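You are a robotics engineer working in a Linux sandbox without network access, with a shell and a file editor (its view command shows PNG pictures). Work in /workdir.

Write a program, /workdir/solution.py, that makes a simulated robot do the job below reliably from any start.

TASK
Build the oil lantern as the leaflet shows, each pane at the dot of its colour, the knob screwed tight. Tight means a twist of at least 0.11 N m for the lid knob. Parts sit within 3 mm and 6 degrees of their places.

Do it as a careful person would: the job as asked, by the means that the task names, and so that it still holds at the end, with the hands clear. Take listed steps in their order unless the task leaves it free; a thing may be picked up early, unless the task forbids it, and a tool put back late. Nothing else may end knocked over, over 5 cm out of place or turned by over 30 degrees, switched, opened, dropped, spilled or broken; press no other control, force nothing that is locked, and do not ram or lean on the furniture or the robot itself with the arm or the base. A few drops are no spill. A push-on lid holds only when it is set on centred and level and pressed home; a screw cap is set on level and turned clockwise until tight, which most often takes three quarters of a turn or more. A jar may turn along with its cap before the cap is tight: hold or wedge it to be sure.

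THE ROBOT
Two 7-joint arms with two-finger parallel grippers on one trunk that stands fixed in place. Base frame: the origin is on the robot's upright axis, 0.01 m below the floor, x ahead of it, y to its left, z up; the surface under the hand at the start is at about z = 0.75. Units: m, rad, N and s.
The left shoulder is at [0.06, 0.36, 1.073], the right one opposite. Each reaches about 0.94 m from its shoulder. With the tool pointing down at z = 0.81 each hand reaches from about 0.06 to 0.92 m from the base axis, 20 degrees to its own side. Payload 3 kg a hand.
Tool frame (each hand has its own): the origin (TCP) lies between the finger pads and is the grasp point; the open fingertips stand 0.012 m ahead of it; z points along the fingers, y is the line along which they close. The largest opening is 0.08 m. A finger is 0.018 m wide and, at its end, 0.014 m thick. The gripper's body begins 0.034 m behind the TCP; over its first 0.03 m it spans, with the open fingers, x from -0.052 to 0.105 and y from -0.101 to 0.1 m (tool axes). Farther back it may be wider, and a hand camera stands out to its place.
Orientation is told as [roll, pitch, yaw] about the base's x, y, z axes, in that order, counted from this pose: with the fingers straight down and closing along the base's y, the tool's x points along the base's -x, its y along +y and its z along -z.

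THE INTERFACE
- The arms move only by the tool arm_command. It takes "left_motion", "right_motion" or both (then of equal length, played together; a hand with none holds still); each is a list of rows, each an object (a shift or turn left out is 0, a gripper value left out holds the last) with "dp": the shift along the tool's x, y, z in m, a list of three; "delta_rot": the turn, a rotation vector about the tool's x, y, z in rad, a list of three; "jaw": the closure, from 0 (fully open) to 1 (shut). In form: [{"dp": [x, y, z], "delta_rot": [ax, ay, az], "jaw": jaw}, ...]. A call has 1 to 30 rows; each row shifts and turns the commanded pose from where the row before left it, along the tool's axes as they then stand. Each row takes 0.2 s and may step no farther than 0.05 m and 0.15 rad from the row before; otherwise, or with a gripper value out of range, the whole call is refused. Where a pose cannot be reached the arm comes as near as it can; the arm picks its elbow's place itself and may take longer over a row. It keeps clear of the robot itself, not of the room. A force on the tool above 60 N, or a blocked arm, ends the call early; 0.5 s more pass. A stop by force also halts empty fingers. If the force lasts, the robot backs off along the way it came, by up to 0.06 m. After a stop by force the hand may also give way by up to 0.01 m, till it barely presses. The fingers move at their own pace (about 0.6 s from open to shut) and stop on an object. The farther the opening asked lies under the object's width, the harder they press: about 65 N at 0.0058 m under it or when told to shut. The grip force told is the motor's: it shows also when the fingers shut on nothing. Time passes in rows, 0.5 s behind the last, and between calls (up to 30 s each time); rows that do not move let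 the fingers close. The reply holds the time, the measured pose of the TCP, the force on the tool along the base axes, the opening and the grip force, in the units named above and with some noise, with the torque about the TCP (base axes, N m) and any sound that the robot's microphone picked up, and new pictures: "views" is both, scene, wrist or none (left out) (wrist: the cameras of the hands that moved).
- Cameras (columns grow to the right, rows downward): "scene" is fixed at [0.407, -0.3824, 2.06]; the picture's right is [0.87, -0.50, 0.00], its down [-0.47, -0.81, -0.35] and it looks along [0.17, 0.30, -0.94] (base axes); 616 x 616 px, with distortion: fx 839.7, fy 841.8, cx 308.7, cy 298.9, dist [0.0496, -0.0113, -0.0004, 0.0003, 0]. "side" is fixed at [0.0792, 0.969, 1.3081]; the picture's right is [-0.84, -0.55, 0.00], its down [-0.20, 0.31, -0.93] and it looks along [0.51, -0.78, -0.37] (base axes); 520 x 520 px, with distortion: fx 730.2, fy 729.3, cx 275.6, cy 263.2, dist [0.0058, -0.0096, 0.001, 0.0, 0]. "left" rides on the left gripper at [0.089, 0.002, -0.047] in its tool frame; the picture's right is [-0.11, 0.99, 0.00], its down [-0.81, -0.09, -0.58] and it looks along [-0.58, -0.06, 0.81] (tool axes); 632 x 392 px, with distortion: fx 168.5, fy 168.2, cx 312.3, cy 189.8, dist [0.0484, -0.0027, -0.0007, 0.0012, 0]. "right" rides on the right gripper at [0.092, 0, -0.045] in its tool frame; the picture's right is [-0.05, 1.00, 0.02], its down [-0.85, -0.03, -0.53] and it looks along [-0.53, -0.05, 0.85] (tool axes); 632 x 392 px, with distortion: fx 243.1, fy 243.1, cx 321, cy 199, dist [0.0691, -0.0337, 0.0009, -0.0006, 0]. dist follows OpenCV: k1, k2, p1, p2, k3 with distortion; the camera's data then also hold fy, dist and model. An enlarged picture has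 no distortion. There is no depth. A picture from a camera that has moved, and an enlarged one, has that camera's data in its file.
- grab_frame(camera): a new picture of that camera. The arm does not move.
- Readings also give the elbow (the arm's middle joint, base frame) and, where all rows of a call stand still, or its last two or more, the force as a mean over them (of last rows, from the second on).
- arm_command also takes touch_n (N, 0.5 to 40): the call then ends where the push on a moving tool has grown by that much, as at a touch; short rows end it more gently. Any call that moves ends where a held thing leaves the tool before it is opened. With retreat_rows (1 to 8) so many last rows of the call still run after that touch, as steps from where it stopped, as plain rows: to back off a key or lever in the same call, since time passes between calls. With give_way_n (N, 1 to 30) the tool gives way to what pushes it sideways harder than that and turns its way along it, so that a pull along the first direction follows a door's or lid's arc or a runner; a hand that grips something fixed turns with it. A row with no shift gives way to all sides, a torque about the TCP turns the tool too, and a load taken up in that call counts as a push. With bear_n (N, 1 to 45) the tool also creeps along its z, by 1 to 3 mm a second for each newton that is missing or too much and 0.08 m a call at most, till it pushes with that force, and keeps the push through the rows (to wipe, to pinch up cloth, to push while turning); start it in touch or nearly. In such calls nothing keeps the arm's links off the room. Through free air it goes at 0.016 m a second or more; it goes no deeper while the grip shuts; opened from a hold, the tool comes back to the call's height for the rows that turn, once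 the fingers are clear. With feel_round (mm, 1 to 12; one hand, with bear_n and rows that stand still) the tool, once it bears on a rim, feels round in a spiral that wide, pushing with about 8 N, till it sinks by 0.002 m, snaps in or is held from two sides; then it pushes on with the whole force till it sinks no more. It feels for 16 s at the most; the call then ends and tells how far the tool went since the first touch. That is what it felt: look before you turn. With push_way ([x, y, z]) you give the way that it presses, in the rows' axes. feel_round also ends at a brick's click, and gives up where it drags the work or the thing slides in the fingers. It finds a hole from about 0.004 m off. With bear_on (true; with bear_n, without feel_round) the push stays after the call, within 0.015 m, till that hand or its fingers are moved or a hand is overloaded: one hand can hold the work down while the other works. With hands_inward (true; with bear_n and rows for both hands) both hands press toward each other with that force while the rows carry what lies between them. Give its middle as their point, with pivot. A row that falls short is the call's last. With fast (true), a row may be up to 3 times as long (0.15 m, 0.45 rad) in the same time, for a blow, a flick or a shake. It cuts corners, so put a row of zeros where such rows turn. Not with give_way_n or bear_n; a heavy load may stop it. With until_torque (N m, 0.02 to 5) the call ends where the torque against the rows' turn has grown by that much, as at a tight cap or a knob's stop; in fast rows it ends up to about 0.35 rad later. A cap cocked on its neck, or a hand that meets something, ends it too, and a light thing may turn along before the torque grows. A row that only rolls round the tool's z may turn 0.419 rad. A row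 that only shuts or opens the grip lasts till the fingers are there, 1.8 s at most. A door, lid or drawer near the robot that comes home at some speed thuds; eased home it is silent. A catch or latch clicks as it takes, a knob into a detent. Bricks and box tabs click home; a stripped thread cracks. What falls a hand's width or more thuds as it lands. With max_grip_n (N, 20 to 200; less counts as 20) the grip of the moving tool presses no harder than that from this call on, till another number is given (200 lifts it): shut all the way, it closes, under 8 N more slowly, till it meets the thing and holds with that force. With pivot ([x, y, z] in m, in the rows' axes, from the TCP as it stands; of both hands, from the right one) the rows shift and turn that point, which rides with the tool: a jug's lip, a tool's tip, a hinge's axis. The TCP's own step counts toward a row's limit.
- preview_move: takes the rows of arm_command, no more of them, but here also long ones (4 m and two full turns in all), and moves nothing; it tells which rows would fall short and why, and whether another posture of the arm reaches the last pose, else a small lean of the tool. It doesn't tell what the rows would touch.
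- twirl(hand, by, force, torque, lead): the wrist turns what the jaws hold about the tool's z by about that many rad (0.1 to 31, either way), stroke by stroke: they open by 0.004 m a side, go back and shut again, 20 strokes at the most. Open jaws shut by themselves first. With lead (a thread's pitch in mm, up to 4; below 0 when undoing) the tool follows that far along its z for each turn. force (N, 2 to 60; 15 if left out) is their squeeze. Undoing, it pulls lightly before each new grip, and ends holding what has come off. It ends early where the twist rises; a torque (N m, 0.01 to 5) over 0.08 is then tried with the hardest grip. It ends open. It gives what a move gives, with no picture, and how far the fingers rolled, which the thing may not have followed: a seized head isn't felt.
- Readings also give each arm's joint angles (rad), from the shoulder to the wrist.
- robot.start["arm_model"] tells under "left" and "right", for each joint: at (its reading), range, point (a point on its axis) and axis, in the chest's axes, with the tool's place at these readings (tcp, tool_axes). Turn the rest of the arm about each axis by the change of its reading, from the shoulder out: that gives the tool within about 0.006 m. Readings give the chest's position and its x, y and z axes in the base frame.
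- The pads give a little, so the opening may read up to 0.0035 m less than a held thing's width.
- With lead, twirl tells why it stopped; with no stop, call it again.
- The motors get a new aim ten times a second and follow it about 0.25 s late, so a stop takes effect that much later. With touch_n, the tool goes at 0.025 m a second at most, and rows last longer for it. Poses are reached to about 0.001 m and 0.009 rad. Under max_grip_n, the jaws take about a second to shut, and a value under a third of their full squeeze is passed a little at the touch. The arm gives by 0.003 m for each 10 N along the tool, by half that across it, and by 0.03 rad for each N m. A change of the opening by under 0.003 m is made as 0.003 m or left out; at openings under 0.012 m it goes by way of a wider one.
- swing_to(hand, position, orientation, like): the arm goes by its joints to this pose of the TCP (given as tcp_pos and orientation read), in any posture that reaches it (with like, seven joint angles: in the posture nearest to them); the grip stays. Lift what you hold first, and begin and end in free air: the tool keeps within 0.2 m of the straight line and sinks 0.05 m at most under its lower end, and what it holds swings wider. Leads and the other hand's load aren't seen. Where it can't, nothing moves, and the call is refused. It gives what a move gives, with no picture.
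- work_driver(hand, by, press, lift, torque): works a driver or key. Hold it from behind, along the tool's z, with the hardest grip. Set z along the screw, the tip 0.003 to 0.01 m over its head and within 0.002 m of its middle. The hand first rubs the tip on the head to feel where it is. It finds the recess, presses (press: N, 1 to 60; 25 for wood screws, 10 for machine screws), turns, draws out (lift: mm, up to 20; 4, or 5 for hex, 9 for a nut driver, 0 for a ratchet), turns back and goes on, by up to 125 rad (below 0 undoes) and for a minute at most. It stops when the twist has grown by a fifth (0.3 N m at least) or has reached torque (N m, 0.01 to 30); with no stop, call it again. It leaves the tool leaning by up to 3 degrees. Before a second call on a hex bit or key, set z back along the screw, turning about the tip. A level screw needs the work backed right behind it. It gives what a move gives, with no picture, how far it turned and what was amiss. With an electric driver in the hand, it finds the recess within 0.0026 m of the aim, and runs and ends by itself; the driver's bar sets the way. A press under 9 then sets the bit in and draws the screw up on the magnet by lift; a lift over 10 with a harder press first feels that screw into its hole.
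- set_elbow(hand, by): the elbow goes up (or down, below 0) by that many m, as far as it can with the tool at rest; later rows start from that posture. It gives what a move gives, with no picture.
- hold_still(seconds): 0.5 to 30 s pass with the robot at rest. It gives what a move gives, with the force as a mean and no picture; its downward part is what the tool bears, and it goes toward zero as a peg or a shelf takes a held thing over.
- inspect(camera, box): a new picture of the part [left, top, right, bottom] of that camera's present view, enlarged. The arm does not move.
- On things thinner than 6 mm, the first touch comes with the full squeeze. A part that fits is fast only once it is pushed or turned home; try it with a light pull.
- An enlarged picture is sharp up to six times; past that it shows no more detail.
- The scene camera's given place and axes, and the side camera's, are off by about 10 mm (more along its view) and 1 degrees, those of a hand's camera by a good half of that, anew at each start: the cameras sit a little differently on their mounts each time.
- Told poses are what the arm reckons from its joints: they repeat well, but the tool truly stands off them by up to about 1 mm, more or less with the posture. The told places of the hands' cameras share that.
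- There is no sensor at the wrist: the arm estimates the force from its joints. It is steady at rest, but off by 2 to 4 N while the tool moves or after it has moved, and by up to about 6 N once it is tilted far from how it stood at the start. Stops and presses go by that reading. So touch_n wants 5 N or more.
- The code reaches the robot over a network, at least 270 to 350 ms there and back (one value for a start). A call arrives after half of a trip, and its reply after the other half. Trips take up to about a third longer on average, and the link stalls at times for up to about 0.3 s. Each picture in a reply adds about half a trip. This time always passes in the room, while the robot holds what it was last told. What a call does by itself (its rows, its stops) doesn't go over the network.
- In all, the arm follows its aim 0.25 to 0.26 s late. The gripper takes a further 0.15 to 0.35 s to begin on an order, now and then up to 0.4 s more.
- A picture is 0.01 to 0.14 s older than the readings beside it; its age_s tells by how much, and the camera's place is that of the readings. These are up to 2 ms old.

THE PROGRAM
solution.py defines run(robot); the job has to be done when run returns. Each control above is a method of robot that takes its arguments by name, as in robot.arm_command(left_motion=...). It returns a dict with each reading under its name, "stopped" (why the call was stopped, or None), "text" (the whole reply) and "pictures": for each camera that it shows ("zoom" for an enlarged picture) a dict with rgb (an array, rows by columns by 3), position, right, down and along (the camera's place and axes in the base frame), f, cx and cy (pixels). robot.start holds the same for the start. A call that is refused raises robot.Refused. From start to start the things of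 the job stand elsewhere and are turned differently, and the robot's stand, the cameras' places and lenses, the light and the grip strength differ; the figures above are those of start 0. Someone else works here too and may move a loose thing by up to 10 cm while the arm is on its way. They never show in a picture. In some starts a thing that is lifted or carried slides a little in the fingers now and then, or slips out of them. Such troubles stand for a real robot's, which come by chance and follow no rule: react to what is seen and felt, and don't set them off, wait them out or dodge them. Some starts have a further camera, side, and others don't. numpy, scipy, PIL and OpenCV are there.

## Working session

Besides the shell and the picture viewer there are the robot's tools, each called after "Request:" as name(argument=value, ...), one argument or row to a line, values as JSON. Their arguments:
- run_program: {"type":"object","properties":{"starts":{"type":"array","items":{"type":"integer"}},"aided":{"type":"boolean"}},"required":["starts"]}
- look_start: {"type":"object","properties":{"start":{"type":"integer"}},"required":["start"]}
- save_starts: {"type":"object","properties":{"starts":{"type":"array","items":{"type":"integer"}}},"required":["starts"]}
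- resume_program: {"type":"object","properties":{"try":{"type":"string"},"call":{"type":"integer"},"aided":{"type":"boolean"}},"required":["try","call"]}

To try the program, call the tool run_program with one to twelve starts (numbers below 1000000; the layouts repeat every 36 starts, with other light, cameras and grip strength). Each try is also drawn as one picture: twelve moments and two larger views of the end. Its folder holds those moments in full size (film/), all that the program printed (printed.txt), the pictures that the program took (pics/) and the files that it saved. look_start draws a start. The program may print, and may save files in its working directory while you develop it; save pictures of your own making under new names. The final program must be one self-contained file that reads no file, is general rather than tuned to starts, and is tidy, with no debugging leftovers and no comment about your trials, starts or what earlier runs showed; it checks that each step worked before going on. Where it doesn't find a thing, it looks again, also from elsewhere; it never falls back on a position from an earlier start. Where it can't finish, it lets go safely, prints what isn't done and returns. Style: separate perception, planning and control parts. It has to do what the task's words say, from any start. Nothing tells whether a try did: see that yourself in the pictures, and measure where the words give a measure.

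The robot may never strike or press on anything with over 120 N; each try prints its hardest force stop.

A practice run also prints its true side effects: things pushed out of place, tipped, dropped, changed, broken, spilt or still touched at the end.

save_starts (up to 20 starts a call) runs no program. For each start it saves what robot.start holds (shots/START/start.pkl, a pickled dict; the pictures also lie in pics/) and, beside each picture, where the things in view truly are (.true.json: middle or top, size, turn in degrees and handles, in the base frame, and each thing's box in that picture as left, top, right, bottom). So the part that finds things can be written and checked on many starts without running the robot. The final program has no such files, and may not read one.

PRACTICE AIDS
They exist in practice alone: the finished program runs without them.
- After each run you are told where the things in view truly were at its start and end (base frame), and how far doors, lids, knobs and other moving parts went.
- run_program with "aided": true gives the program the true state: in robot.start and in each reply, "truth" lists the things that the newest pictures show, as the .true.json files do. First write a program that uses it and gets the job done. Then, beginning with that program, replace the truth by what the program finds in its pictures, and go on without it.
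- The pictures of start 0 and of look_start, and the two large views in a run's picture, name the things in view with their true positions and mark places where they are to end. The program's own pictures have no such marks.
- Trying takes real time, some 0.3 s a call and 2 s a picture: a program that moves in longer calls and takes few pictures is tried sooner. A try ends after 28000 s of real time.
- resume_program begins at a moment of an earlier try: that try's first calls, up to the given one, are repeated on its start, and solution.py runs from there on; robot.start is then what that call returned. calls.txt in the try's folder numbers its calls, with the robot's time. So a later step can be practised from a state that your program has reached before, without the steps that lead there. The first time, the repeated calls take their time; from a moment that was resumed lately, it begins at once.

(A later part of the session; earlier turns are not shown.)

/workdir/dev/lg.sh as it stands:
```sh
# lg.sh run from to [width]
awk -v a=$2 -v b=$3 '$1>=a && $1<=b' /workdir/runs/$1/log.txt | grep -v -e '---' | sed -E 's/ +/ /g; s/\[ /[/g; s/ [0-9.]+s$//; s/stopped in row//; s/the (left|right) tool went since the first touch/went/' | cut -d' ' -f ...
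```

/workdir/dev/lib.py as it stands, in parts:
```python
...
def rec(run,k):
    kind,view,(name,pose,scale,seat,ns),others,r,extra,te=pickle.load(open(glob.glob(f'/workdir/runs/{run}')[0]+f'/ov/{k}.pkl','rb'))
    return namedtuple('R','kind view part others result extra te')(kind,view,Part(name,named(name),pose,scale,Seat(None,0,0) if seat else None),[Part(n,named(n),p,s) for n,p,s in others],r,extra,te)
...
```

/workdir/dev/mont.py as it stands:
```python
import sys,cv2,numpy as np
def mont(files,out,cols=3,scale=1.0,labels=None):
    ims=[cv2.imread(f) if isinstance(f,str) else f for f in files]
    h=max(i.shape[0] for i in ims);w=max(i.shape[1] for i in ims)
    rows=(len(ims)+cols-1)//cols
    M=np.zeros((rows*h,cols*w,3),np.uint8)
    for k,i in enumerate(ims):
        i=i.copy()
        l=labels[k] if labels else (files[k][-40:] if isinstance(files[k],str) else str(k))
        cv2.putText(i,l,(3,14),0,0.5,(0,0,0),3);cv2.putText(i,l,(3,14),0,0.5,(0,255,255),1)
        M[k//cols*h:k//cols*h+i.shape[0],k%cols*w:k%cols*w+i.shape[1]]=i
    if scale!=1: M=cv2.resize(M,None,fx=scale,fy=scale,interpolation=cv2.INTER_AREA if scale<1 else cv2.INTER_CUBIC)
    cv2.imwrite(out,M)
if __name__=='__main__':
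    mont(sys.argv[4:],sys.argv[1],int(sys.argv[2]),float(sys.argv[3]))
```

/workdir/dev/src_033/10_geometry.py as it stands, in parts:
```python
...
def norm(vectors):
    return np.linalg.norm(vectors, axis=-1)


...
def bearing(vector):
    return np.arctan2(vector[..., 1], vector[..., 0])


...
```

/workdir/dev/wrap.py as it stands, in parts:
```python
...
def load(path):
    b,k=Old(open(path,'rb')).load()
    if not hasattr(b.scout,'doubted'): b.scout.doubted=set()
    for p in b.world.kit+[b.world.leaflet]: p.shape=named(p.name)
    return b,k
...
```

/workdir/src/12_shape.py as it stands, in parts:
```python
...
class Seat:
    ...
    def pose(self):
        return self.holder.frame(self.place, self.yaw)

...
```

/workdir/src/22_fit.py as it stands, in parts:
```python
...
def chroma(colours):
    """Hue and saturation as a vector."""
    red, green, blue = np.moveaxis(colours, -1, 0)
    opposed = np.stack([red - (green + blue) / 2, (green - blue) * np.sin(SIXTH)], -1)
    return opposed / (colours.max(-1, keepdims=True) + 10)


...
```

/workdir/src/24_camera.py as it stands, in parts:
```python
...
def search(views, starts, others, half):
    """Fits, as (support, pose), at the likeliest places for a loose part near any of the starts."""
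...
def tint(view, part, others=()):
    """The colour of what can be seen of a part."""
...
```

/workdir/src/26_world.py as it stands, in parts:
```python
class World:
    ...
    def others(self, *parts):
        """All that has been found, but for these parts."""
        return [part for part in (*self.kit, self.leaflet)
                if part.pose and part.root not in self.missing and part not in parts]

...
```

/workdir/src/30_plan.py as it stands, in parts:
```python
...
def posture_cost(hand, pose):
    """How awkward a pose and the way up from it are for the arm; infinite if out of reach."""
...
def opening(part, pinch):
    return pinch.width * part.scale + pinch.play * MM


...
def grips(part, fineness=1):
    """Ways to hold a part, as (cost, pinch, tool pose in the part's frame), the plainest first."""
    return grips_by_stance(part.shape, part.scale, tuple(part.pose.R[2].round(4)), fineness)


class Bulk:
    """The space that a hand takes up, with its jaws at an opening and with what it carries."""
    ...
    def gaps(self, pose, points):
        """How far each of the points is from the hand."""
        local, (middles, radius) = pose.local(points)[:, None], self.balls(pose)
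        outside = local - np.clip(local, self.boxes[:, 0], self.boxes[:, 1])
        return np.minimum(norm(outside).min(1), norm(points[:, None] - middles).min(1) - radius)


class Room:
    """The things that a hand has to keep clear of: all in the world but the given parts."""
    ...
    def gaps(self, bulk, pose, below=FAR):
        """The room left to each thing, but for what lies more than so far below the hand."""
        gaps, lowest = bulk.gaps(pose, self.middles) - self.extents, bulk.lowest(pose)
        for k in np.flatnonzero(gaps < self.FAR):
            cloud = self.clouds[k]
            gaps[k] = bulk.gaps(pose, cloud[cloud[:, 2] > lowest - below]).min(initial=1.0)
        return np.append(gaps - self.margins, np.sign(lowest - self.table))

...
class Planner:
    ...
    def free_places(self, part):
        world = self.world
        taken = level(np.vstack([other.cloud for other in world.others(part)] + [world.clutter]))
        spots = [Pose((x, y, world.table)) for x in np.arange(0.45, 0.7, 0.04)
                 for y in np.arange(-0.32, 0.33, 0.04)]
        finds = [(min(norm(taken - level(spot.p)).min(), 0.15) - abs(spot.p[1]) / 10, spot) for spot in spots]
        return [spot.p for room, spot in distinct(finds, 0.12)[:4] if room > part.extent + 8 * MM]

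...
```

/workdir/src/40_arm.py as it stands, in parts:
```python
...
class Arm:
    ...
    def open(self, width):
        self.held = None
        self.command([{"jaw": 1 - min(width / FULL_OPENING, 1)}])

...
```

Request:
run_program(
  starts=[73,74,75,77,79,80],
  aided=true,
)

```text
start 73: the program ran to its end; ended at 3738 s after 1640 calls; force stops 0; side effects: ol post2 was dropped, not set down; picture: runs/036_start73/film.png
truly, at the start (base frame, m): grooved post middle [0.466, 0.148, 0.794], turned -102.0 degrees; grooved post middle [0.475, 0.099, 0.794], turned 118.0 degrees; grooved post middle [0.513, 0.157, 0.794], turned 101.0 degrees; grooved post middle [0.522, 0.108, 0.794], turned 109.0 degrees; grooved post middle [0.56, 0.165, 0.794], turned 129.0 degrees; grooved post middle [0.569, 0.117, 0.794], turned -92.0 degrees; red pane middle [0.6, -0.161, 0.778], turned 100.0 degrees; orange pane middle [0.77, -0.13, 0.778], turned 100.0 degrees; yellow pane middle [0.702, -0.142, 0.778], turned -80.0 degrees; green pane middle [0.668, -0.149, 0.778], turned 100.0 degrees; blue pane middle [0.736, -0.136, 0.778], turned -80.0 degrees; purple pane middle [0.634, -0.155, 0.778], turned 100.0 degrees; drip dish middle [0.461, 0.38, 0.74], turned 102.0 degrees; candle cup middle [0.754, -0.294, 0.744], turned -33.0 degrees; votive candle middle [0.522, 0.262, 0.749], turned 81.0 degrees; lantern crown middle [0.462, -0.289, 0.738], turned -105.0 degrees
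truly, at the end (base frame, m): grooved post middle [0.452, 0.217, 0.75], turned -9.0 degrees; grooved post middle [0.476, 0.099, 0.794], turned 117.0 degrees; grooved post middle [0.53, 0.141, 0.807], turned 111.0 degrees; grooved post middle [0.632, 0.042, 0.79], turned -170.0 degrees; grooved post middle [0.671, -0.004, 0.79], turned 130.0 degrees; grooved post middle [0.65, -0.06, 0.79], turned 70.0 degrees; red pane middle [0.571, -0.049, 0.789], turned 129.0 degrees; orange pane middle [0.622, -0.065, 0.789], turned 10.0 degrees; yellow pane middle [0.66, -0.031, 0.789], turned -110.0 degrees; green pane middle [0.651, 0.02, 0.789], turned 130.0 degrees; blue pane middle [0.603, 0.037, 0.789], turned -170.0 degrees; purple pane middle [0.514, -0.193, 0.734], turned -31.0 degrees; drip dish middle [0.612, -0.013, 0.752], turned 37.0 degrees; candle cup middle [0.754, -0.294, 0.744], turned -33.0 degrees; votive candle middle [0.522, 0.262, 0.749], turned 81.0 degrees; lantern crown middle [0.612, -0.014, 0.836], turned -110.0 degrees

start 74: the program ran to its end; ended at 1177 s after 502 calls; force stops 0; side effects: none; picture: runs/036_start74/film.png
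truly, at the start (base frame, m): grooved post middle [0.72, -0.208, 0.804], turned 21.0 degrees; grooved post middle [0.721, -0.157, 0.804], turned -11.0 degrees; grooved post middle [0.67, -0.207, 0.804], turned -68.0 degrees; grooved post middle [0.672, -0.156, 0.804], turned -172.0 degrees; grooved post middle [0.622, -0.206, 0.804], turned -71.0 degrees; grooved post middle [0.623, -0.155, 0.804], turned -77.0 degrees; red pane middle [0.612, 0.208, 0.788], turned 79.0 degrees; orange pane middle [0.647, 0.201, 0.788], turned 79.0 degrees; yellow pane middle [0.681, 0.194, 0.788], turned -101.0 degrees; green pane middle [0.508, 0.228, 0.788], turned 79.0 degrees; blue pane middle [0.578, 0.215, 0.788], turned -101.0 degrees; purple pane middle [0.543, 0.221, 0.788], turned 79.0 degrees; drip dish middle [0.587, 0.398, 0.749], turned -1.0 degrees; candle cup middle [0.574, 0.3, 0.753], turned 1.0 degrees; votive candle middle [0.379, 0.103, 0.759], turned 67.0 degrees; lantern crown middle [0.387, -0.338, 0.747], turned 34.0 degrees
truly, at the end (base frame, m): grooved post middle [0.62, -0.207, 0.804], turned -86.0 degrees; grooved post middle [0.719, -0.158, 0.804], turned -11.0 degrees; grooved post middle [0.653, -0.041, 0.8], turned 51.0 degrees; grooved post middle [0.67, 0.063, 0.8], turned 172.0 degrees; grooved post middle [0.692, 0.006, 0.8], turned -129.0 degrees; grooved post middle [0.45, -0.001, 0.751], turned -45.0 degrees; red pane middle [0.612, 0.208, 0.788], turned 79.0 degrees; orange pane middle [0.647, 0.201, 0.788], turned 79.0 degrees; yellow pane middle [0.681, 0.194, 0.788], turned -101.0 degrees; green pane middle [0.508, 0.228, 0.788], turned 79.0 degrees; blue pane middle [0.578, 0.215, 0.788], turned -101.0 degrees; purple pane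 middle [0.543, 0.221, 0.788], turned 79.0 degrees; drip dish middle [0.632, 0.016, 0.761], turned 130.0 degrees; candle cup middle [0.53, 0.384, 0.753], turned 2.0 degrees; votive candle middle [0.379, 0.103, 0.759], turned 67.0 degrees; lantern crown middle [0.387, -0.338, 0.747], turned 34.0 degrees

start 75: the program ran to its end; ended at 1699 s after 784 calls; force stops 0; side effects: none; picture: runs/036_start75/film.png
truly, at the start (base frame, m): grooved post middle [0.63, 0.182, 0.796], turned 67.0 degrees; grooved post middle [0.656, 0.14, 0.796], turned 34.0 degrees; grooved post middle [0.67, 0.208, 0.796], turned -83.0 degrees; grooved post middle [0.697, 0.166, 0.796], turned -169.0 degrees; grooved post middle [0.71, 0.234, 0.796], turned -37.0 degrees; grooved post middle [0.737, 0.192, 0.796], turned 145.0 degrees; red pane middle [0.778, -0.22, 0.78], turned 79.0 degrees; orange pane middle [0.643, -0.193, 0.78], turned 79.0 degrees; yellow pane middle [0.677, -0.2, 0.78], turned 79.0 degrees; green pane middle [0.609, -0.186, 0.78], turned 79.0 degrees; blue pane middle [0.744, -0.213, 0.78], turned -101.0 degrees; purple pane middle [0.71, -0.206, 0.78], turned -101.0 degrees; drip dish middle [0.811, 0.166, 0.743], turned -125.0 degrees; candle cup middle [0.805, -0.005, 0.746], turned -34.0 degrees; votive candle middle [0.885, 0.28, 0.752], turned -49.0 degrees; lantern crown middle [0.539, -0.344, 0.74], turned -88.0 degrees
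truly, at the end (base frame, m): grooved post middle [0.717, -0.021, 0.792], turned -14.0 degrees; grooved post middle [0.701, 0.036, 0.792], turned -75.0 degrees; grooved post middle [0.644, 0.051, 0.792], turned -135.0 degrees; grooved post middle [0.619, -0.049, 0.792], turned -134.0 degrees; grooved post middle [0.676, -0.064, 0.792], turned 46.0 degrees; grooved post middle [0.449, -0.196, 0.744], turned -90.0 degrees; red pane middle [0.623, 0.03, 0.791], turned 46.0 degrees; orange pane middle [0.611, -0.021, 0.791], turned 106.0 degrees; yellow pane middle [0.745, -0.056, 0.746], turned -53.0 degrees; green pane middle [0.531, 0.32, 0.736], turned 90.0 degrees; blue pane middle [0.45, 0.039, 0.736], turned -45.0 degrees; purple pane middle [0.673, 0.043, 0.791], turned -15.0 degrees; drip dish middle [0.66, -0.006, 0.754], turned 169.0 degrees; candle cup middle [0.661, -0.007, 0.762], turned 56.0 degrees; votive candle middle [0.661, -0.007, 0.771], turned -168.0 degrees; lantern crown middle [0.66, -0.007, 0.839], turned -14.0 degrees

start 77: the program ran to its end; ended at 1651 s after 756 calls; force stops 0; side effects: ol drip was dropped, not set down; picture: runs/036_start77/film.png
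truly, at the start (base frame, m): grooved post middle [0.619, -0.127, 0.793], turned 141.0 degrees; grooved post middle [0.615, -0.178, 0.793], turned -93.0 degrees; grooved post middle [0.668, -0.131, 0.793], turned 31.0 degrees; grooved post middle [0.664, -0.181, 0.793], turned -108.0 degrees; grooved post middle [0.717, -0.134, 0.793], turned 27.0 degrees; grooved post middle [0.713, -0.185, 0.793], turned -62.0 degrees; red pane middle [0.54, 0.189, 0.777], turned 103.0 degrees; orange pane middle [0.642, 0.213, 0.777], turned 103.0 degrees; yellow pane middle [0.608, 0.205, 0.777], turned -77.0 degrees; green pane middle [0.711, 0.23, 0.777], turned 103.0 degrees; blue pane middle [0.574, 0.197, 0.777], turned -77.0 degrees; purple pane middle [0.677, 0.221, 0.777], turned 103.0 degrees; drip dish middle [0.801, -0.293, 0.739], turned 56.0 degrees; candle cup middle [0.762, 0.258, 0.743], turned 166.0 degrees; votive candle middle [0.707, 0.375, 0.748], turned 167.0 degrees; lantern crown middle [0.558, -0.302, 0.736], turned 128.0 degrees
truly, at the end (base frame, m): grooved post middle [0.716, 0.048, 0.79], turned 105.0 degrees; grooved post middle [0.701, 0.106, 0.79], turned 165.0 degrees; grooved post middle [0.642, 0.123, 0.79], turned 105.0 degrees; grooved post middle [0.598, 0.081, 0.79], turned -76.0 degrees; grooved post middle [0.614, 0.022, 0.79], turned -15.0 degrees; grooved post middle [0.672, 0.005, 0.79], turned -75.0 degrees; red pane middle [0.606, 0.051, 0.789], turned 105.0 degrees; orange pane middle [0.643, 0.014, 0.789], turned 164.0 degrees; yellow pane middle [0.694, 0.026, 0.789], turned -135.0 degrees; green pane middle [0.683, 0.163, 0.743], turned 106.0 degrees; blue pane middle [0.672, 0.115, 0.789], turned -16.0 degrees; purple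 pane middle [0.621, 0.102, 0.789], turned -136.0 degrees; drip dish middle [0.782, -0.101, 0.739], turned 175.0 degrees; candle cup middle [0.762, 0.258, 0.743], turned 166.0 degrees; votive candle middle [0.707, 0.375, 0.748], turned 167.0 degrees; lantern crown middle [0.657, 0.064, 0.837], turned 164.0 degrees

start 79: the program ran to its end; ended at 2092 s after 948 calls; force stops 0; side effects: ol post0 was dropped, not set down; picture: runs/036_start79/film.png
truly, at the start (base frame, m): grooved post middle [0.628, -0.063, 0.802], turned 76.0 degrees; grooved post middle [0.623, -0.112, 0.802], turned -148.0 degrees; grooved post middle [0.675, -0.068, 0.802], turned 109.0 degrees; grooved post middle [0.67, -0.116, 0.802], turned 78.0 degrees; grooved post middle [0.722, -0.072, 0.802], turned -47.0 degrees; grooved post middle [0.717, -0.121, 0.802], turned 6.0 degrees; red pane middle [0.455, -0.389, 0.786], turned -103.0 degrees; orange pane middle [0.587, -0.42, 0.786], turned -103.0 degrees; yellow pane middle [0.554, -0.412, 0.786], turned 77.0 degrees; green pane middle [0.422, -0.381, 0.786], turned 77.0 degrees; blue pane middle [0.521, -0.404, 0.786], turned -103.0 degrees; purple pane middle [0.488, -0.397, 0.786], turned -103.0 degrees; drip dish middle [0.499, -0.174, 0.75], turned -49.0 degrees; candle cup middle [0.746, 0.038, 0.753], turned 39.0 degrees; votive candle middle [0.508, 0.041, 0.759], turned 85.0 degrees; lantern crown middle [0.389, -0.524, 0.747], turned -103.0 degrees
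truly, at the end (base frame, m): grooved post middle [0.658, -0.185, 0.751], turned -132.0 degrees; grooved post middle [0.651, -0.317, 0.799], turned -46.0 degrees; grooved post middle [0.594, -0.33, 0.799], turned 15.0 degrees; grooved post middle [0.627, -0.218, 0.799], turned 74.0 degrees; grooved post middle [0.49, 0.122, 0.751], turned -134.0 degrees; grooved post middle [0.667, -0.261, 0.799], turned 134.0 degrees; red pane middle [0.562, -0.26, 0.798], turned 73.0 degrees; orange pane middle [0.572, -0.309, 0.798], turned 134.0 degrees; yellow pane middle [0.622, -0.323, 0.798], turned 13.0 degrees; green pane middle [0.659, -0.289, 0.798], turned 73.0 degrees; blue pane middle [0.647, -0.24, 0.798], turned -47.0 degrees; purple pane middle [0.598, -0.225, 0.798], turned 14.0 degrees; drip dish middle [0.61, -0.274, 0.761], turned -133.0 degrees; candle cup middle [0.61, -0.274, 0.768], turned -103.0 degrees; votive candle middle [0.609, -0.275, 0.777], turned -82.0 degrees; lantern crown middle [0.611, -0.274, 0.844], turned -106.0 degrees

start 80: the program ran to its end; ended at 3343 s after 1524 calls; force stops 0; side effects: ol red was dropped, not set down; picture: runs/036_start80/film.png
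truly, at the start (base frame, m): grooved post middle [0.445, 0.31, 0.792], turned 122.0 degrees; grooved post middle [0.446, 0.262, 0.792], turned -106.0 degrees; grooved post middle [0.492, 0.311, 0.792], turned 116.0 degrees; grooved post middle [0.492, 0.263, 0.792], turned 176.0 degrees; grooved post middle [0.538, 0.312, 0.792], turned -52.0 degrees; grooved post middle [0.539, 0.264, 0.792], turned -59.0 degrees; red pane middle [0.63, -0.068, 0.776], turned 116.0 degrees; orange pane middle [0.66, -0.053, 0.776], turned 116.0 degrees; yellow pane middle [0.719, -0.024, 0.776], turned 116.0 degrees; green pane middle [0.779, 0.005, 0.776], turned -64.0 degrees; blue pane middle [0.749, -0.009, 0.776], turned 116.0 degrees; purple pane middle [0.689, -0.038, 0.776], turned -64.0 degrees; drip dish middle [0.618, 0.278, 0.74], turned -168.0 degrees; candle cup middle [0.411, 0.135, 0.744], turned 153.0 degrees; votive candle middle [0.653, 0.524, 0.749], turned 177.0 degrees; lantern crown middle [0.533, -0.235, 0.738], turned 28.0 degrees
truly, at the end (base frame, m): grooved post middle [0.491, 0.12, 0.742], turned -90.0 degrees; grooved post middle [0.738, 0.131, 0.788], turned 146.0 degrees; grooved post middle [0.734, 0.074, 0.788], turned 86.0 degrees; grooved post middle [0.691, 0.163, 0.788], turned 86.0 degrees; grooved post middle [0.616, 0.166, 0.785], turned -9.0 degrees; grooved post middle [0.682, 0.049, 0.788], turned 146.0 degrees; red pane middle [0.636, 0.07, 0.787], turned 93.0 degrees; orange pane middle [0.658, 0.065, 0.787], turned 146.0 degrees; yellow pane middle [0.771, 0.046, 0.751], turned 116.0 degrees; green pane middle [0.737, 0.102, 0.787], turned -94.0 degrees; blue pane middle [0.749, -0.011, 0.776], turned 116.0 degrees; purple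 pane middle [0.663, 0.15, 0.787], turned -156.0 degrees; drip dish middle [0.687, 0.106, 0.751], turned -98.0 degrees; candle cup middle [0.686, 0.106, 0.759], turned -167.0 degrees; votive candle middle [0.685, 0.106, 0.768], turned -173.0 degrees; lantern crown middle [0.687, 0.106, 0.833], turned 146.0 degrees
```

```bash
cd /workdir/dev && cat > ev.py <<'E'
"""compact event list of runs with drops"""
import sys,glob,re
for d in sorted(glob.glob(f'/workdir/runs/{sys.argv[1]}*'),key=lambda d:int(d.split('start')[1])):
    o=[];last=None
    for l in open(d+'/log.txt'):
        w=l.split();t=None
        if 'DROP' in l: t=f'\n  {w[0]} DROP '+' '.join(w[5:])
        elif 'TROUBLE' in l: t='<'+' '.join(w[4:]).replace('the ','').replace(' is not where it was',' lost')+'>'
        elif 'ROUND' in l:
            m=re.search(r'(True|False) (True|False) \[(.*?)\] (\d+)',l);t='R:'+('seat' if m[2]=='True' else m[4]+'@'+m[3].split()[2][2:] if m[1]=='True' else 'no')
        elif 'PLACED' in l: t='>'+w[-1]
        elif 'NUDGE' in l: t='nudge'
        elif ' real ' in l or 'Error' in l: t=l[-100:].strip()
        if t and (t!=last or t[0]=='>'): o.append((w[0]+t if t[0]=='<' else t))
        last=t or last
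    print(d[14:],re.sub(r'(>base ?)+',lambda m:'+'*m[0].count('>')+' ',' '.join(o))[:int(sys.argv[2]) if len(sys.argv)>2 else 1500])
E
python ev.py 036
```

```text
036_start73 + 
  136 DROP cup row -3 R:180@756 148<no hand can bring cup to its place> 148<no hand gets at fallen cup> 148<no hand can bring cup to its place> 148<no hand gets at fallen cup> 148<no hand can bring cup to its place> 148<no hand gets at fallen cup> 148<FAILED ['cup']> + 
  192 DROP post row 2 R:80@742 >rack + 
  287 DROP post row 4 R:no 789<post is not to be seen> 809<left hand met something below it> 
  822 DROP post row 0 822<FAILED ['post']> 825<post lost> R:no R:90@755 + 1078<no hand gets at fallen post> 1078<FAILED ['post']> 1078<no hand gets at fallen post> 1078<FAILED ['post']> 1104<red pane lost> R:75@735 >rack 1179<red pane lost> R:75@735 >rack 
  1240 DROP purple pane row 8 R:no R:90@735 1291<no hand can bring purple pane to its place> + 1321<no hand can bring purple pane to its place> 
  1332 DROP green pane row 1 R:seat 1338<no hand can bring purple pane to its place> + 1362<no hand can bring purple pane to its place> + 1386<no hand can bring purple pane to its place> + 1417<no hand can bring purple pane to its place> 
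  1429 DROP orange pane row -2 R:seat 1435<no hand can bring purple pane to its place> >rack 1459<no hand can bring purple pane to its place> + 1484<no hand can bring purple pane to its place> 1484<no hand gets at fallen purple pane> 1484<no hand can bring purple pane to its place> 1484<no hand gets at fallen purple pane> 1484<no hand can bring purple pane to its place> 1484<no hand gets at fallen purple pane> 1484<no hand can bring purple pane to
036_start74 
  111 DROP knob row -3 R:0@742 >table 
  161 DROP dish row 4 R:0@742 182<dish lost> R:seat 193<cup lost> R:0@742 
  216 DROP cup row -5 216<FAILED ['cup']> 
  234 DROP post row -3 R:seat + 
  288 DROP post row 4 R:90@751 >table ++ 
  413 DROP post row 8 R:90@751 >rack 472<right hand falls short> 475<FAILED ['post']> 476<right hand falls short> 479<FAILED ['post']> 481<right hand falls short> 484<FAILED ['post']> 485<right hand falls short> 488<FAILED ['yellow pane']> 489<right hand falls short> 492<FAILED ['orange pane']> 493<right hand falls short> 496<FAILED ['red pane']> 497<right hand falls short> 500<FAILED ['blue pane']> 502  1177 real 1063 cpu 215
036_start75 
  110 DROP dish row 4 R:0@735 + >dish >cup + 
  251 DROP post row 0 R:seat + 
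  306 DROP post row -3 R:seat ++ 
  376 DROP post row 4 R:96@752 >table + 436<no hand gets at fallen post> 436<FAILED ['post']> 
  449 DROP green pane row 0 R:90@736 >table + 
  525 DROP yellow pane row 10 R:90@745 + 
  574 DROP blue pane row 6 R:90@736 >table + 629<no hand gets at fallen blue pane> 629<FAILED ['blue pane']> 629<no hand gets at fallen yellow pane> 629<FAILED ['yellow pane']> 629<no hand gets at fallen green pane> 629<FAILED ['green pane']> + 
  661 DROP bowl row -6 R:0@735 >crown >bowl 
  742 DROP knob row -5 R:0@735 >lid 784  1698 real 1514 cpu 191
036_start77 >table 
  135 DROP dish row 8 R:180@747 148<no hand can bring dish to its place> 148<no hand gets at fallen dish> 148<no hand can bring dish to its place> 148<no hand gets at fallen dish> 148<no hand can bring dish to its place> 148<no hand gets at fallen dish> 148<FAILED ['dish']> 148<no hand can bring cup to its place> 148<FAILED ['cup']> 
  161 DROP post row -5 R:seat +++ 
  272 DROP post row 0 R:seat 
  291 DROP post row 1 R:seat +++ 
  397 DROP green pane row 5 R:82@739 ++ 
  470 DROP yellow pane row 3 R:90@758 515<pane rack lost> R:0@732 + 
  566 DROP purple pane row 2 R:seat ++ 624<no hand gets at fallen green pane> 624<FAILED ['green pane']> + >crown 
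  686 DROP lid row -3 R:0@732 >bowl >lid 756  1651 real 1851 cpu 427
036_start79 
  101 DROP dish row 0 R:0@742 + 
  143 DROP cup row 6 R:no R:0@742 >dish >cup 242<post lost> R:9@763 
  263 DROP post row 7 R:90@751 
  291 DROP post row 6 R:107@775 >table >rack >table + 
  433 DROP post row 6 R:90@751 +++ 557<no hand gets at fallen post> 557<FAILED ['post']> 557<no hand gets at fallen post> 557<FAILED ['post']> 
  567 DROP green pane row 10 R:seat 
  584 DROP red pane row 8 R:83@76 >table >rack 661<right hand falls short> +++ 
  758 DROP yellow pane row 1 R:seat +++ 
  846 DROP bowl row 8 R:0@763 >crown >bowl >lid 948  2092 real 2262 cpu 478
036_start80 >table + 
  159 DROP cup row -3 R:0@733 >dish >cup 
  231 DROP post row 7 R:90@742 + >table 
  309 DROP post row 9 R:90@742 >rack ++ 
  410 DROP post row 10 R:no 549<post is not to be seen> 685<FAILED ['post']> + 714<no hand gets at fallen post> 714<FAILED ['post']> 
  724 DROP red pane row 8 R:no 1068<red pane is not to be seen> 1106<orange pane lost> R:seat + 
  1150 DROP yellow pane row 6 R:90@751 
  1178 DROP blue pane row -6 R:seat 1196<blue pane lost> R:seat 1212<blue pane lost> 1212<FAILED ['red pane']> + 1262<blue pane cannot be measured> 1268<blue pane lost> R:seat 1286<blue pane lost> R:seat 1304<blue pane lost> 1304<FAILED ['yellow pane']> 1308<blue pane lost> R:seat 1336<grip missed blue pane> 1356<blue pane lost> 1356<FAILED ['blue pane']> 
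  1366 DROP crown row -2 R:0@733 + >crown 
  1437 DROP lid row -4 R:0@733 >bowl >lid 1524  3343 real 2957 cpu 686
```

```bash
cd /workdir/dev && for a in "036_start73 136 148" "036_start77 135 148" "036_start79 143 160"; do sh lg.sh $a 330 | grep -e side -e ROUND | tail -2; done; sh lg.sh 036_start74 182 216 130| grep -v -e settle -e elbow -e side| head -24
```

```text
148 338 #60 side cup 0.86 d[0.2 0.2 0.7] r[-0.1 0.4 -0. ] true[-0.8 -0.3 1. ]
148 338 ROUND cup True False [0.753 -0.294 0.756] 180 [0.81, 0.74, 0.34, 0.37, 0.37, 0.36, 0.33, 0.32, 0.31, 0.31, 0.22, 0.3, 0.86, 0.82]
148 355 #51 side dish 0.84 d[0.3 -0.1 0.3] r[-0. -0.7 -0. ] true[0.3 -0.8 1. ]
148 355 ROUND dish True False [0.782 -0.102 0.747] 180 [0.73, 0.39, 0.14, 0.24, 0.36, 0.21, 0.25, 0.21, 0.3, 0.21, 0.13, 0.2, 0.84, 0.4]
156 374 #59 side cup 0.30 d[1.4 0.3 -2.5] r[0.2 0.7 -0.1] true[-37.8 -63.2 31.5]
156 374 ROUND cup False False [0.682 -0.106 0.888] 1 [0.17, 0.18, 0.1, 0.11, 0.17, 0.14, 0.09, 0.09, 0.11, 0.2, 0.27, 0.19, 0.17, 0.18, 0.1, 0.26, 0.25, 0.17, 0.18, 0.2, 0.19, 0.3, 0.25, 0.18]
182 460 ! left [0.6319, 0.0151, 0.8908] [1.0, -0.3, 0.1] 0.0 heard: thud  23 (left hand): the held thing left the tool; the comman
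182 460 TROUBLE put the dish is not where it was
189 474 ROUND dish True True [0.631 0.016 0.753] 0 [0.94]
189 474 PLAN cup left cost 2.1 w43.9 tilt 8 roll -0.4 at [0.575 0.301 0.742] -> dish
191 479 #66 see cup 0.88 d[-0.3 0.1 -0.3] r[0. 0. -0.] true[0.2 0.6 0.2]
192 485 reached [0.2 -1. -1.4] [-0. 0.1 -0.1]
193 485 #67 see cup 0.10 d[1. 3.6 -0.1] r[0. -0. -0.] true[47.2 -79.7 0.1]
193 485 TROUBLE advance the cup is not where it was
205 536 ROUND cup True False [0.528 0.384 0.742] 0 [0.76, 0.73, 0.17, 0.22, 0.15, 0.22, 0.24, 0.13, 0.23, 0.19, 0.17, 0.17, 0.88, 
205 536 PLAN cup left cost 1.0 w43.9 tilt 0 roll -0.8 at [0.528 0.384 0.742] -> dish
207 540 #71 see cup 0.88 d[0.3 -0.2 -0.2] r[0. 0. 0.] true[0.6 -0.1 0.3]
208 545 reached [0.8 -0.6 -0.7] [0.3 -0. -0.1]
209 545 #72 see cup 0.91 d[0.2 0.2 -0.1] r[-0. 0. -0.] true[0.8 0.2 0.2]
213 551 reached [0.2 -0.7 -0.1] [0.2 -0. -0.1]
214 552 shut cup 43.2
216 556 TROUBLE x DROP cup row -5
216 556 TROUBLE x FAILED ['cup']
216 556 PLAN post right cost 1.0 w18.4 tilt 7 roll -0.0 at [0.62 -0.206 0.762] -> base
```

```bash
cd /workdir/runs && python ../dev/mont.py ../view/a.png 3 0.6 036_start73/ov/{58,59,60}.jpg 036_start77/ov/{49,50,51}.jpg
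```

```text
(no output)
```

View /workdir/view/a.png

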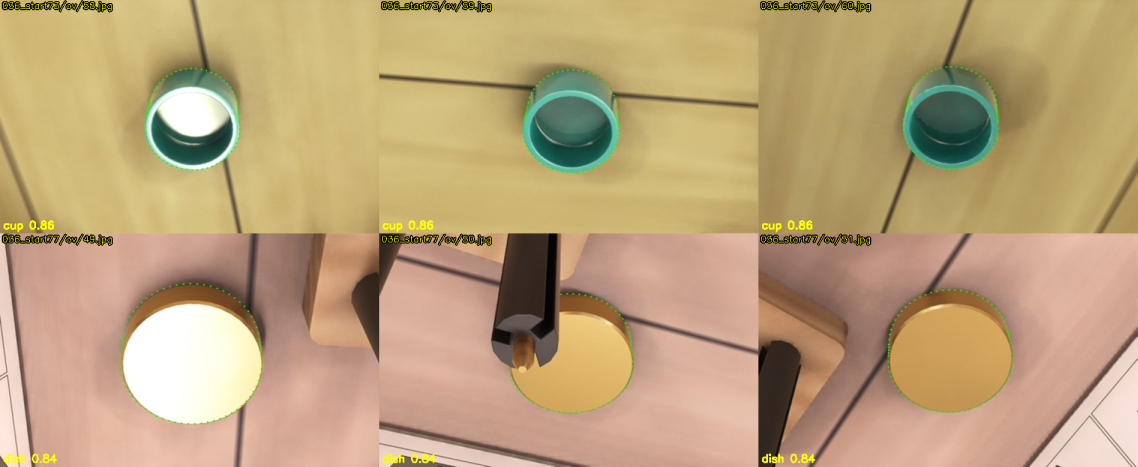

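```bash
cd /workdir/dev && cat > why.py <<'E'
from lib import *
import wrap as W,collections
for run,snap in zip(sys.argv[1::2],sys.argv[2::2]):
  b,_=W.load(f'/workdir/runs/{run}/snap/{snap}.pkl');w=b.world;P=b.planner
  for part in [p for p in w.kit if p.lies and p not in w.missing]:
    room=Room(w,part);names=[p.name for p in w.others(part)]+['table'];C=collections.Counter()
    for (c,pinch,g),hand in itertools.product(grips(part,3),HANDS):
        q=part.pose@g
        if posture_cost(hand,q)==np.inf: C['posture']+=1;continue
        gp=room.gaps(Bulk(hand,opening(part,pinch)),q,0);C[names[gp.argmin()] if gp.min()<=0 else 'ok']+=1
    print(run[-2:],part.name,part.middle,round(part.pose.lean/DEG),'floor',round((part.floor-w.table)/MM,1),dict(C),len(P.free_places(part)))
E
python why.py 036_start73 1484 036_start74 413 036_start75 629 036_start77 624 036_start79 557 036_start80 1196; sh lg.sh 036_start74 462 480 170 | grep -v -e '#' | head -12; awk '$1>=466 && $1<=476' ../runs/036_start74/joints.txt | cut -c1-170;  awk '$1>=658 && $1<=664' ../runs/036_start79/joints.txt | cut -c1-170
```

```text
73 cup [ 0.753 -0.294  0.745] 180 floor 0.0 {'posture': 405, 'ok': 134, 'table': 102, 'leaflet': 5, 'pane rack': 2} 4
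73 post [ 0.739 -0.112  0.755] 90 floor 12.5 {'posture': 138, 'pane rack': 106, 'leaflet': 24, 'table': 29, 'red pane': 1} 0
73 post [ 0.941 -0.216  0.742] 90 floor 0.1 {'posture': 280, 'leaflet': 5, 'table': 13} 0
73 purple pane [ 0.514 -0.193  0.735] 90 floor 0.0 {'posture': 48, 'ok': 30, 'table': 8, 'crown': 2, 'pane rack': 3, 'red pane': 1} 1
74 post [ 0.45  -0.     0.751] 90 floor -0.4 {'table': 292, 'posture': 2} 2
75 post [ 0.448 -0.196  0.744] 90 floor -0.2 {'table': 286, 'posture': 12} 1
75 blue pane [0.45  0.039 0.736] 90 floor -0.2 {'table': 92} 1
75 yellow pane [ 0.746 -0.059  0.745] 90 floor 0.0 {} 1
75 green pane [0.532 0.32  0.736] 90 floor -0.2 {'table': 54, 'posture': 38} 2
77 dish [ 0.782 -0.102  0.739] 180 floor 0.0 {'posture': 442, 'leaflet': 49, 'ok': 31, 'table': 105, 'post': 9, 'post rack': 12} 4
77 green pane [0.683 0.163 0.745] 82 floor 0.0 {'pane rack': 56, 'posture': 28, 'table': 28} 3
79 post [ 0.657 -0.185  0.751] 90 floor 0.1 {'posture': 84, 'base': 114, 'post rack': 22, 'post': 12, 'table': 68} 4
79 post [0.49  0.121 0.751] 90 floor -0.2 {'table': 300} 4
80 post [0.49  0.12  0.742] 90 floor -0.1 {'table': 294, 'posture': 8} 4
80 red pane [0.463 0.311 0.734] 90 floor 0.0 {'post rack': 69, 'posture': 15, 'table': 12} 4
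80 yellow pane [0.771 0.046 0.751] 90 floor 0.0 {} 4
465 1101 settle [-0.6 0.2 0. ] [-0.2 0.1 0.2]
466 1104 ! right [0.617, -0.2109, 0.8297] [0.2, -1.0, -0.7] 0.0181  11 (right hand): touch
466 1104 touched [0. -0. 3.] [-0.2 0. 0.2]
467 1106 settle [0. 0. -0.3] [-0.2 0. 0.2]
471 1108 PLACED post [0.1 0.4 -0.4] post rack
471 1108 PLAN post right cost 0.9 w18.4 tilt 0 roll -0.4 at [0.619 -0.206 0.762] -> base
472 1117 ! right [0.6156, -0.2101, 0.924] [-0.5, 1.5, -0.8] 0.0291 right hand out of reach, approached as far as the arm can: row 7 (row 7: joint 5, 6, 7 at its end (1 is
472 1117 TROUBLE advance the right hand falls short
472 1117 PLAN post right cost 1.0 w18.4 tilt 0 roll -1.1 at [0.719 -0.158 0.762] -> base
473 1119 ! right [0.6157, -0.2104, 0.9229] [-1.2, 0.9, -0.7] 0.0291 right hand out of reach, approached as far as the arm can: row 3 (row 3: joint 5, 6, 7 at its end (1 i
473 1119 TROUBLE advance the right hand falls short
473 1119 PLAN post right cost 1.1 w18.4 tilt 0 roll 1.7 at [0.619 -0.206 0.762] -> base
466 right [0.617, -0.2109, 0.8297] [0.007, -0.771, 1.012] [-0.583, 0.857, 0.552, 1.939, -2.042, -0.365, 0.845] [0.3219, -0.4808, 1.2268]
467 right [0.617, -0.2109, 0.8297] [0.007, -0.771, 1.012] [-0.583, 0.857, 0.552, 1.939, -2.042, -0.365, 0.845] [0.3219, -0.4808, 1.2268]
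468 right [0.6169, -0.2109, 0.8297] [0.009, -0.771, 1.012] [-0.583, 0.857, 0.552, 1.939, -2.042, -0.365, 0.845] [0.3219, -0.4808, 1.2268]
469 right [0.617, -0.2112, 0.8654] [0.007, -0.771, 1.012] [-0.52, 0.744, 0.492, 1.95, -2.042, -0.438, 0.934] [0.311, -0.4589, 1.2562]
472 right [0.6156, -0.2101, 0.924] [0.067, -0.55, 0.878] [-0.363, 0.613, 0.536, 1.717, -2.861, -0.569, 2.07] [0.2989, -0.406, 1.2911]
473 right [0.6157, -0.2104, 0.9229] [0.068, -0.55, 0.878] [-0.363, 0.614, 0.534, 1.719, -2.861, -0.567, 2.068] [0.2989, -0.406, 1.2902]
474 right [0.6149, -0.2107, 0.9202] [0.002, -0.529, 0.991] [-0.325, 0.607, 0.501, 1.712, -2.876, -0.574, 2.002] [0.3002, -0.399, 1.2909]
475 right [0.6166, -0.2093, 0.918] [0.0, -0.52, 0.991] [-0.298, 0.611, 0.478, 1.7, -2.876, -0.578, 2.009] [0.302, -0.3951, 1.29]
476 right [0.6138, -0.2084, 0.9145] [0.04, -0.491, 0.867] [-0.202, 0.583, 0.365, 1.716, -2.817, -0.574, 2.093] [0.299, -0.3791, 1.2941]
658 right [0.4406, -0.3857, 0.8378] [0.002, -0.789, -0.237] [1.248, -1.035, -1.831, 2.906, -2.658, 0.932, 1.799] [0.046, -0.6531, 1.2162]
661 right [0.4409, -0.386, 0.8805] [0.002, -0.789, -0.236] [1.115, -1.018, -1.641, 2.944, -2.491, 0.881, 1.717] [0.0138, -0.6401, 1.2339]
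662 right [0.4406, -0.3859, 0.9041] [0.002, -0.789, -0.237] [1.012, -0.675, -1.37, 2.911, -2.402, 0.625, 1.965] [0.0309, -0.5601, 1.33]
663 right [0.4867, -0.3973, 0.884] [0.0, 0.004, -1.798] [1.161, 0.014, -1.243, 2.635, 0.033, 0.501, 1.686] [0.144, -0.3631, 1.3891]
```

```bash
cd /workdir/dev && f(){ sh lg.sh $1 $2 $3 135 | grep -v -e settle -e elbow -e side -e reached; echo; }; f 036_start80 1184 1204; f 036_start73 1086 1104 | tail -12; f 036_start79 232 242|tail -6; f 036_start77 506 515 | tail -7
```

```text
1188 2533 ROUND blue pane True True [0.719 -0.022 0.738] 1 [0.6, 0.18, 0.1, 0.27, 0.21]
1188 2533 PLAN blue pane left cost 2.9 w2.8 tilt 7 roll 0.2 at [0.719 -0.022 0.738] -> base
1193 2550 #569 see pane rack 0.51 d[0.4 -1.4 0.2] r[-0. 0. 0.]
1194 2550 #570 see blue pane 0.61 d[-2. 4.4 0. ] r[-1.1 2.1 -0.8] true[-30.8 -7.3 0.7]
1196 2555 #571 see blue pane 0.42 d[0.5 -4.4 -0. ] r[-2.2 4.3 2.5] true[-27.5 -10.2 0.4]
1196 2555 TROUBLE advance the blue pane is not where it was

1086 2534 shut red pane 2.7
1089 2539 #461 see base 0.93 d[0. -0. -0.1] r[0. 0. 0.]
1090 2539 #462 held red pane 0.44 d[0.2 0.3 -2.9] r[0.3 -0.2 -0.2] true[2.9 -3.1 -1.8]
1092 2543 #463 see base 0.94 d[-0.2 -0.2 -0.2] r[0. 0. 0.]
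1093 2543 #464 held red pane 0.49 d[-0.1 -0. 0.1] r[-0. 0.1 -0. ] true[2.8 -3.3 -2.3]
1102 2561 #465 see base 0.85 d[0. 0.4 0. ] r[0. 0. -0.]
1103 2561 #466 see red pane 0.07 d[-0.7 0.5 -0.1] r[-0.1 -0. 0. ] true[38.1 30.4 45.7]
1104 2561 #467 see red pane 0.21 d[4.7 -5.1 0. ] r[-0.2 -0. -68. ] true[43.6 24.9 45.9]
1104 2561 TROUBLE put the red pane is not where it was

237 550 PLAN post right cost 1.1 w18.4 tilt 7 roll -0.3 at [0.722 -0.073 0.762] -> base
240 562 #89 see post rack 0.48 d[-1.3 -0.1 -0.2] r[0. -0. -0.1]
241 562 #90 see post 0.16 d[-1.2 -2.8 0. ] r[-0.2 -0.2 16.3] true[-5.4 3.4 -0.5]
242 562 #91 see post 0.15 d[5.4 -6. 0. ] r[0.2 0.2 25.4] true[1.5 0. -0.5]
242 562 TROUBLE advance the post is not where it was

514 1127 #180 see pane rack 0.34 d[-0.7 0.2 -0.3] r[-0. -0. 0.4]
515 1127 #181 see pane rack 0.34 d[-0.6 0.2 -0.3] r[-0. -0. 0.4]
515 1127 TROUBLE put the pane rack is not where it was
```

```bash
cd /workdir/dev && cat > t24.py <<'E'
from lib import *
import re,collections
R=collections.defaultdict(list)
for d in sorted(glob.glob('/workdir/runs/036*')+glob.glob('/workdir/runs/030*')):
    M=re.findall(r'#(\d+) side (\w+ pane|post) ([\d.]+)',open(d+'/log.txt').read());G=[]
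    for k,n,s in M:
        if G and G[-1][1:]==[n,s] and int(k)==G[-1][0][-1]+1: G[-1][0].append(int(k))
        else: G.append([[int(k)],n,s])
    for ks,n,s in G:
        if float(s)<0.38: continue
        rs=[rec(d[14:],k) for k in ks];e=norm(np.array(re.findall(r'-?[\d.]+(?:e[-+]\d+)?',rs[0].te[4:]),float)) if rs[0].te else 99
        C=np.array([tint(r.view,r.part.at(r.result[1]),r.others) for r in rs]);c=np.median(C,0)
        R[n,e<8].append(f'{s}:{np.sort(C.max(1)).round().astype(int)}'.replace('  ',' ') if n=='post' else f'{s}:{bearing(chroma(c))/DEG%360:.0f}/{norm(chroma(c)):.2f}')
for k in sorted(R): print(k[0],bool(k[1]),*R[k][:22])
E
python t24.py
```

```text
blue pane False 0.60:25/0.38 0.46:29/0.38 0.58:28/0.42 0.57:29/0.44 0.47:27/0.42
blue pane True 0.79:224/0.57 0.84:228/0.58
green pane False 0.75:2/0.32 0.74:30/0.67
green pane True 0.72:122/0.53 0.67:73/0.39 0.79:135/0.33 0.86:129/0.48 0.79:116/0.36
orange pane False 0.46:349/0.64 0.70:348/0.65 0.73:33/0.65
orange pane True 0.72:23/0.73 0.73:31/0.67 0.64:20/0.57 0.56:15/0.66
post False 0.41:[172 188 199] 0.39:[117 155 221] 0.42:[74 90 93] 0.41:[ 60 119 237] 0.38:[73 87 90] 0.46:[133 154 166] 0.42:[64 81 85] 0.39:[ 64 115 208] 0.40:[125 142 160] 0.45:[142 163 188]
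post True 0.42:[55 57 63] 0.48:[73 78 85] 0.48:[64 64 76] 0.45:[70 73 83] 0.50:[18 43 46] 0.51:[49 55 73] 0.51:[60 65 83] 0.41:[75 76 77] 0.40:[51 73 73] 0.70:[51 63 85] 0.60:[48 53 60] 0.65:[68 83 85] 0.54:[64 68 68] 0.70:[47 48 49] 0.78:[42 43 45] 0.48:[61 65 75] 0.60:[47 53 53] 0.49:[50 54 59] 0.63:[46 48 56] 0.70:[52 56 87] 0.53:[48 66 70] 0.55:[54 58 69]
purple pane False 0.44:31/0.29
purple pane True 0.76:272/0.55 0.73:295/0.39
red pane False 0.38:27/0.26 0.40:18/0.28 0.56:10/0.24 0.79:3/0.74 0.41:27/0.30 0.44:40/0.25 0.45:37/0.25 0.44:36/0.26
red pane True 0.71:349/0.63 0.78:352/0.68 0.74:352/0.67 0.79:6/0.75
yellow pane False 0.78:30/0.68
yellow pane True 0.85:58/0.55 0.85:59/0.38 0.62:49/0.74 0.82:52/0.73
```

```bash
cd /workdir/dev && cat > t25.py <<'E'
import glob,re,numpy as np
np.set_printoptions(precision=2,suppress=True,linewidth=170)
for pat in('029*','031*','033*','036*'):
    J=[];n=0
    for f in glob.glob(f'/workdir/runs/{pat}/joints.txt'):
        j=np.array([eval(re.findall(r'\[.*?\]',l)[2]) for l in open(f)]);J.append(j);n+=(abs(j[:,4])>1.6).any()
    if J: J=np.vstack(J);print(pat,J.min(0),J.max(0),n)
E
python t25.py; grep -h "out of reach" ../runs/03[136]*/log.txt | sed -E 's/.*approached as far as the arm can: //; s/row [0-9]+//g; s/[0-9.]+ (m|rad)//g' | cut -c1-150 | sort | uniq -c | sort -rn | head -12
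```

```text
029* [-2.47 -1.25 -2.84  0.64 -1.79 -0.29 -3.59] [2.78 1.4  2.84 3.04 1.02 1.64 1.91] 2
031* [-0.9  -1.2  -0.78  0.64 -1.37 -0.13 -3.6 ] [1.52 1.49 0.95 2.93 0.83 1.62 1.75] 0
033* [-0.85 -1.18 -0.77  0.68 -1.58 -0.17 -3.64] [1.23 1.46 0.96 2.89 1.03 1.59 1.93] 0
036* [-1.03 -1.28 -1.98  0.69 -2.88 -0.58 -3.53] [1.39 1.29 0.99 3.04 1.8  1.72 2.09] 3
     24  (: joint 6, 7 at its end (1 is at the shoulder); short by  and )
      4  (: joint 5, 6, 7 at its end (1 is at the shoulder); short by  and )
      2  (: the arm would meet the robot's body; short by  and )
      2  (: joint 5, 6 at its end (1 is at the shoulder); short by  and )
```

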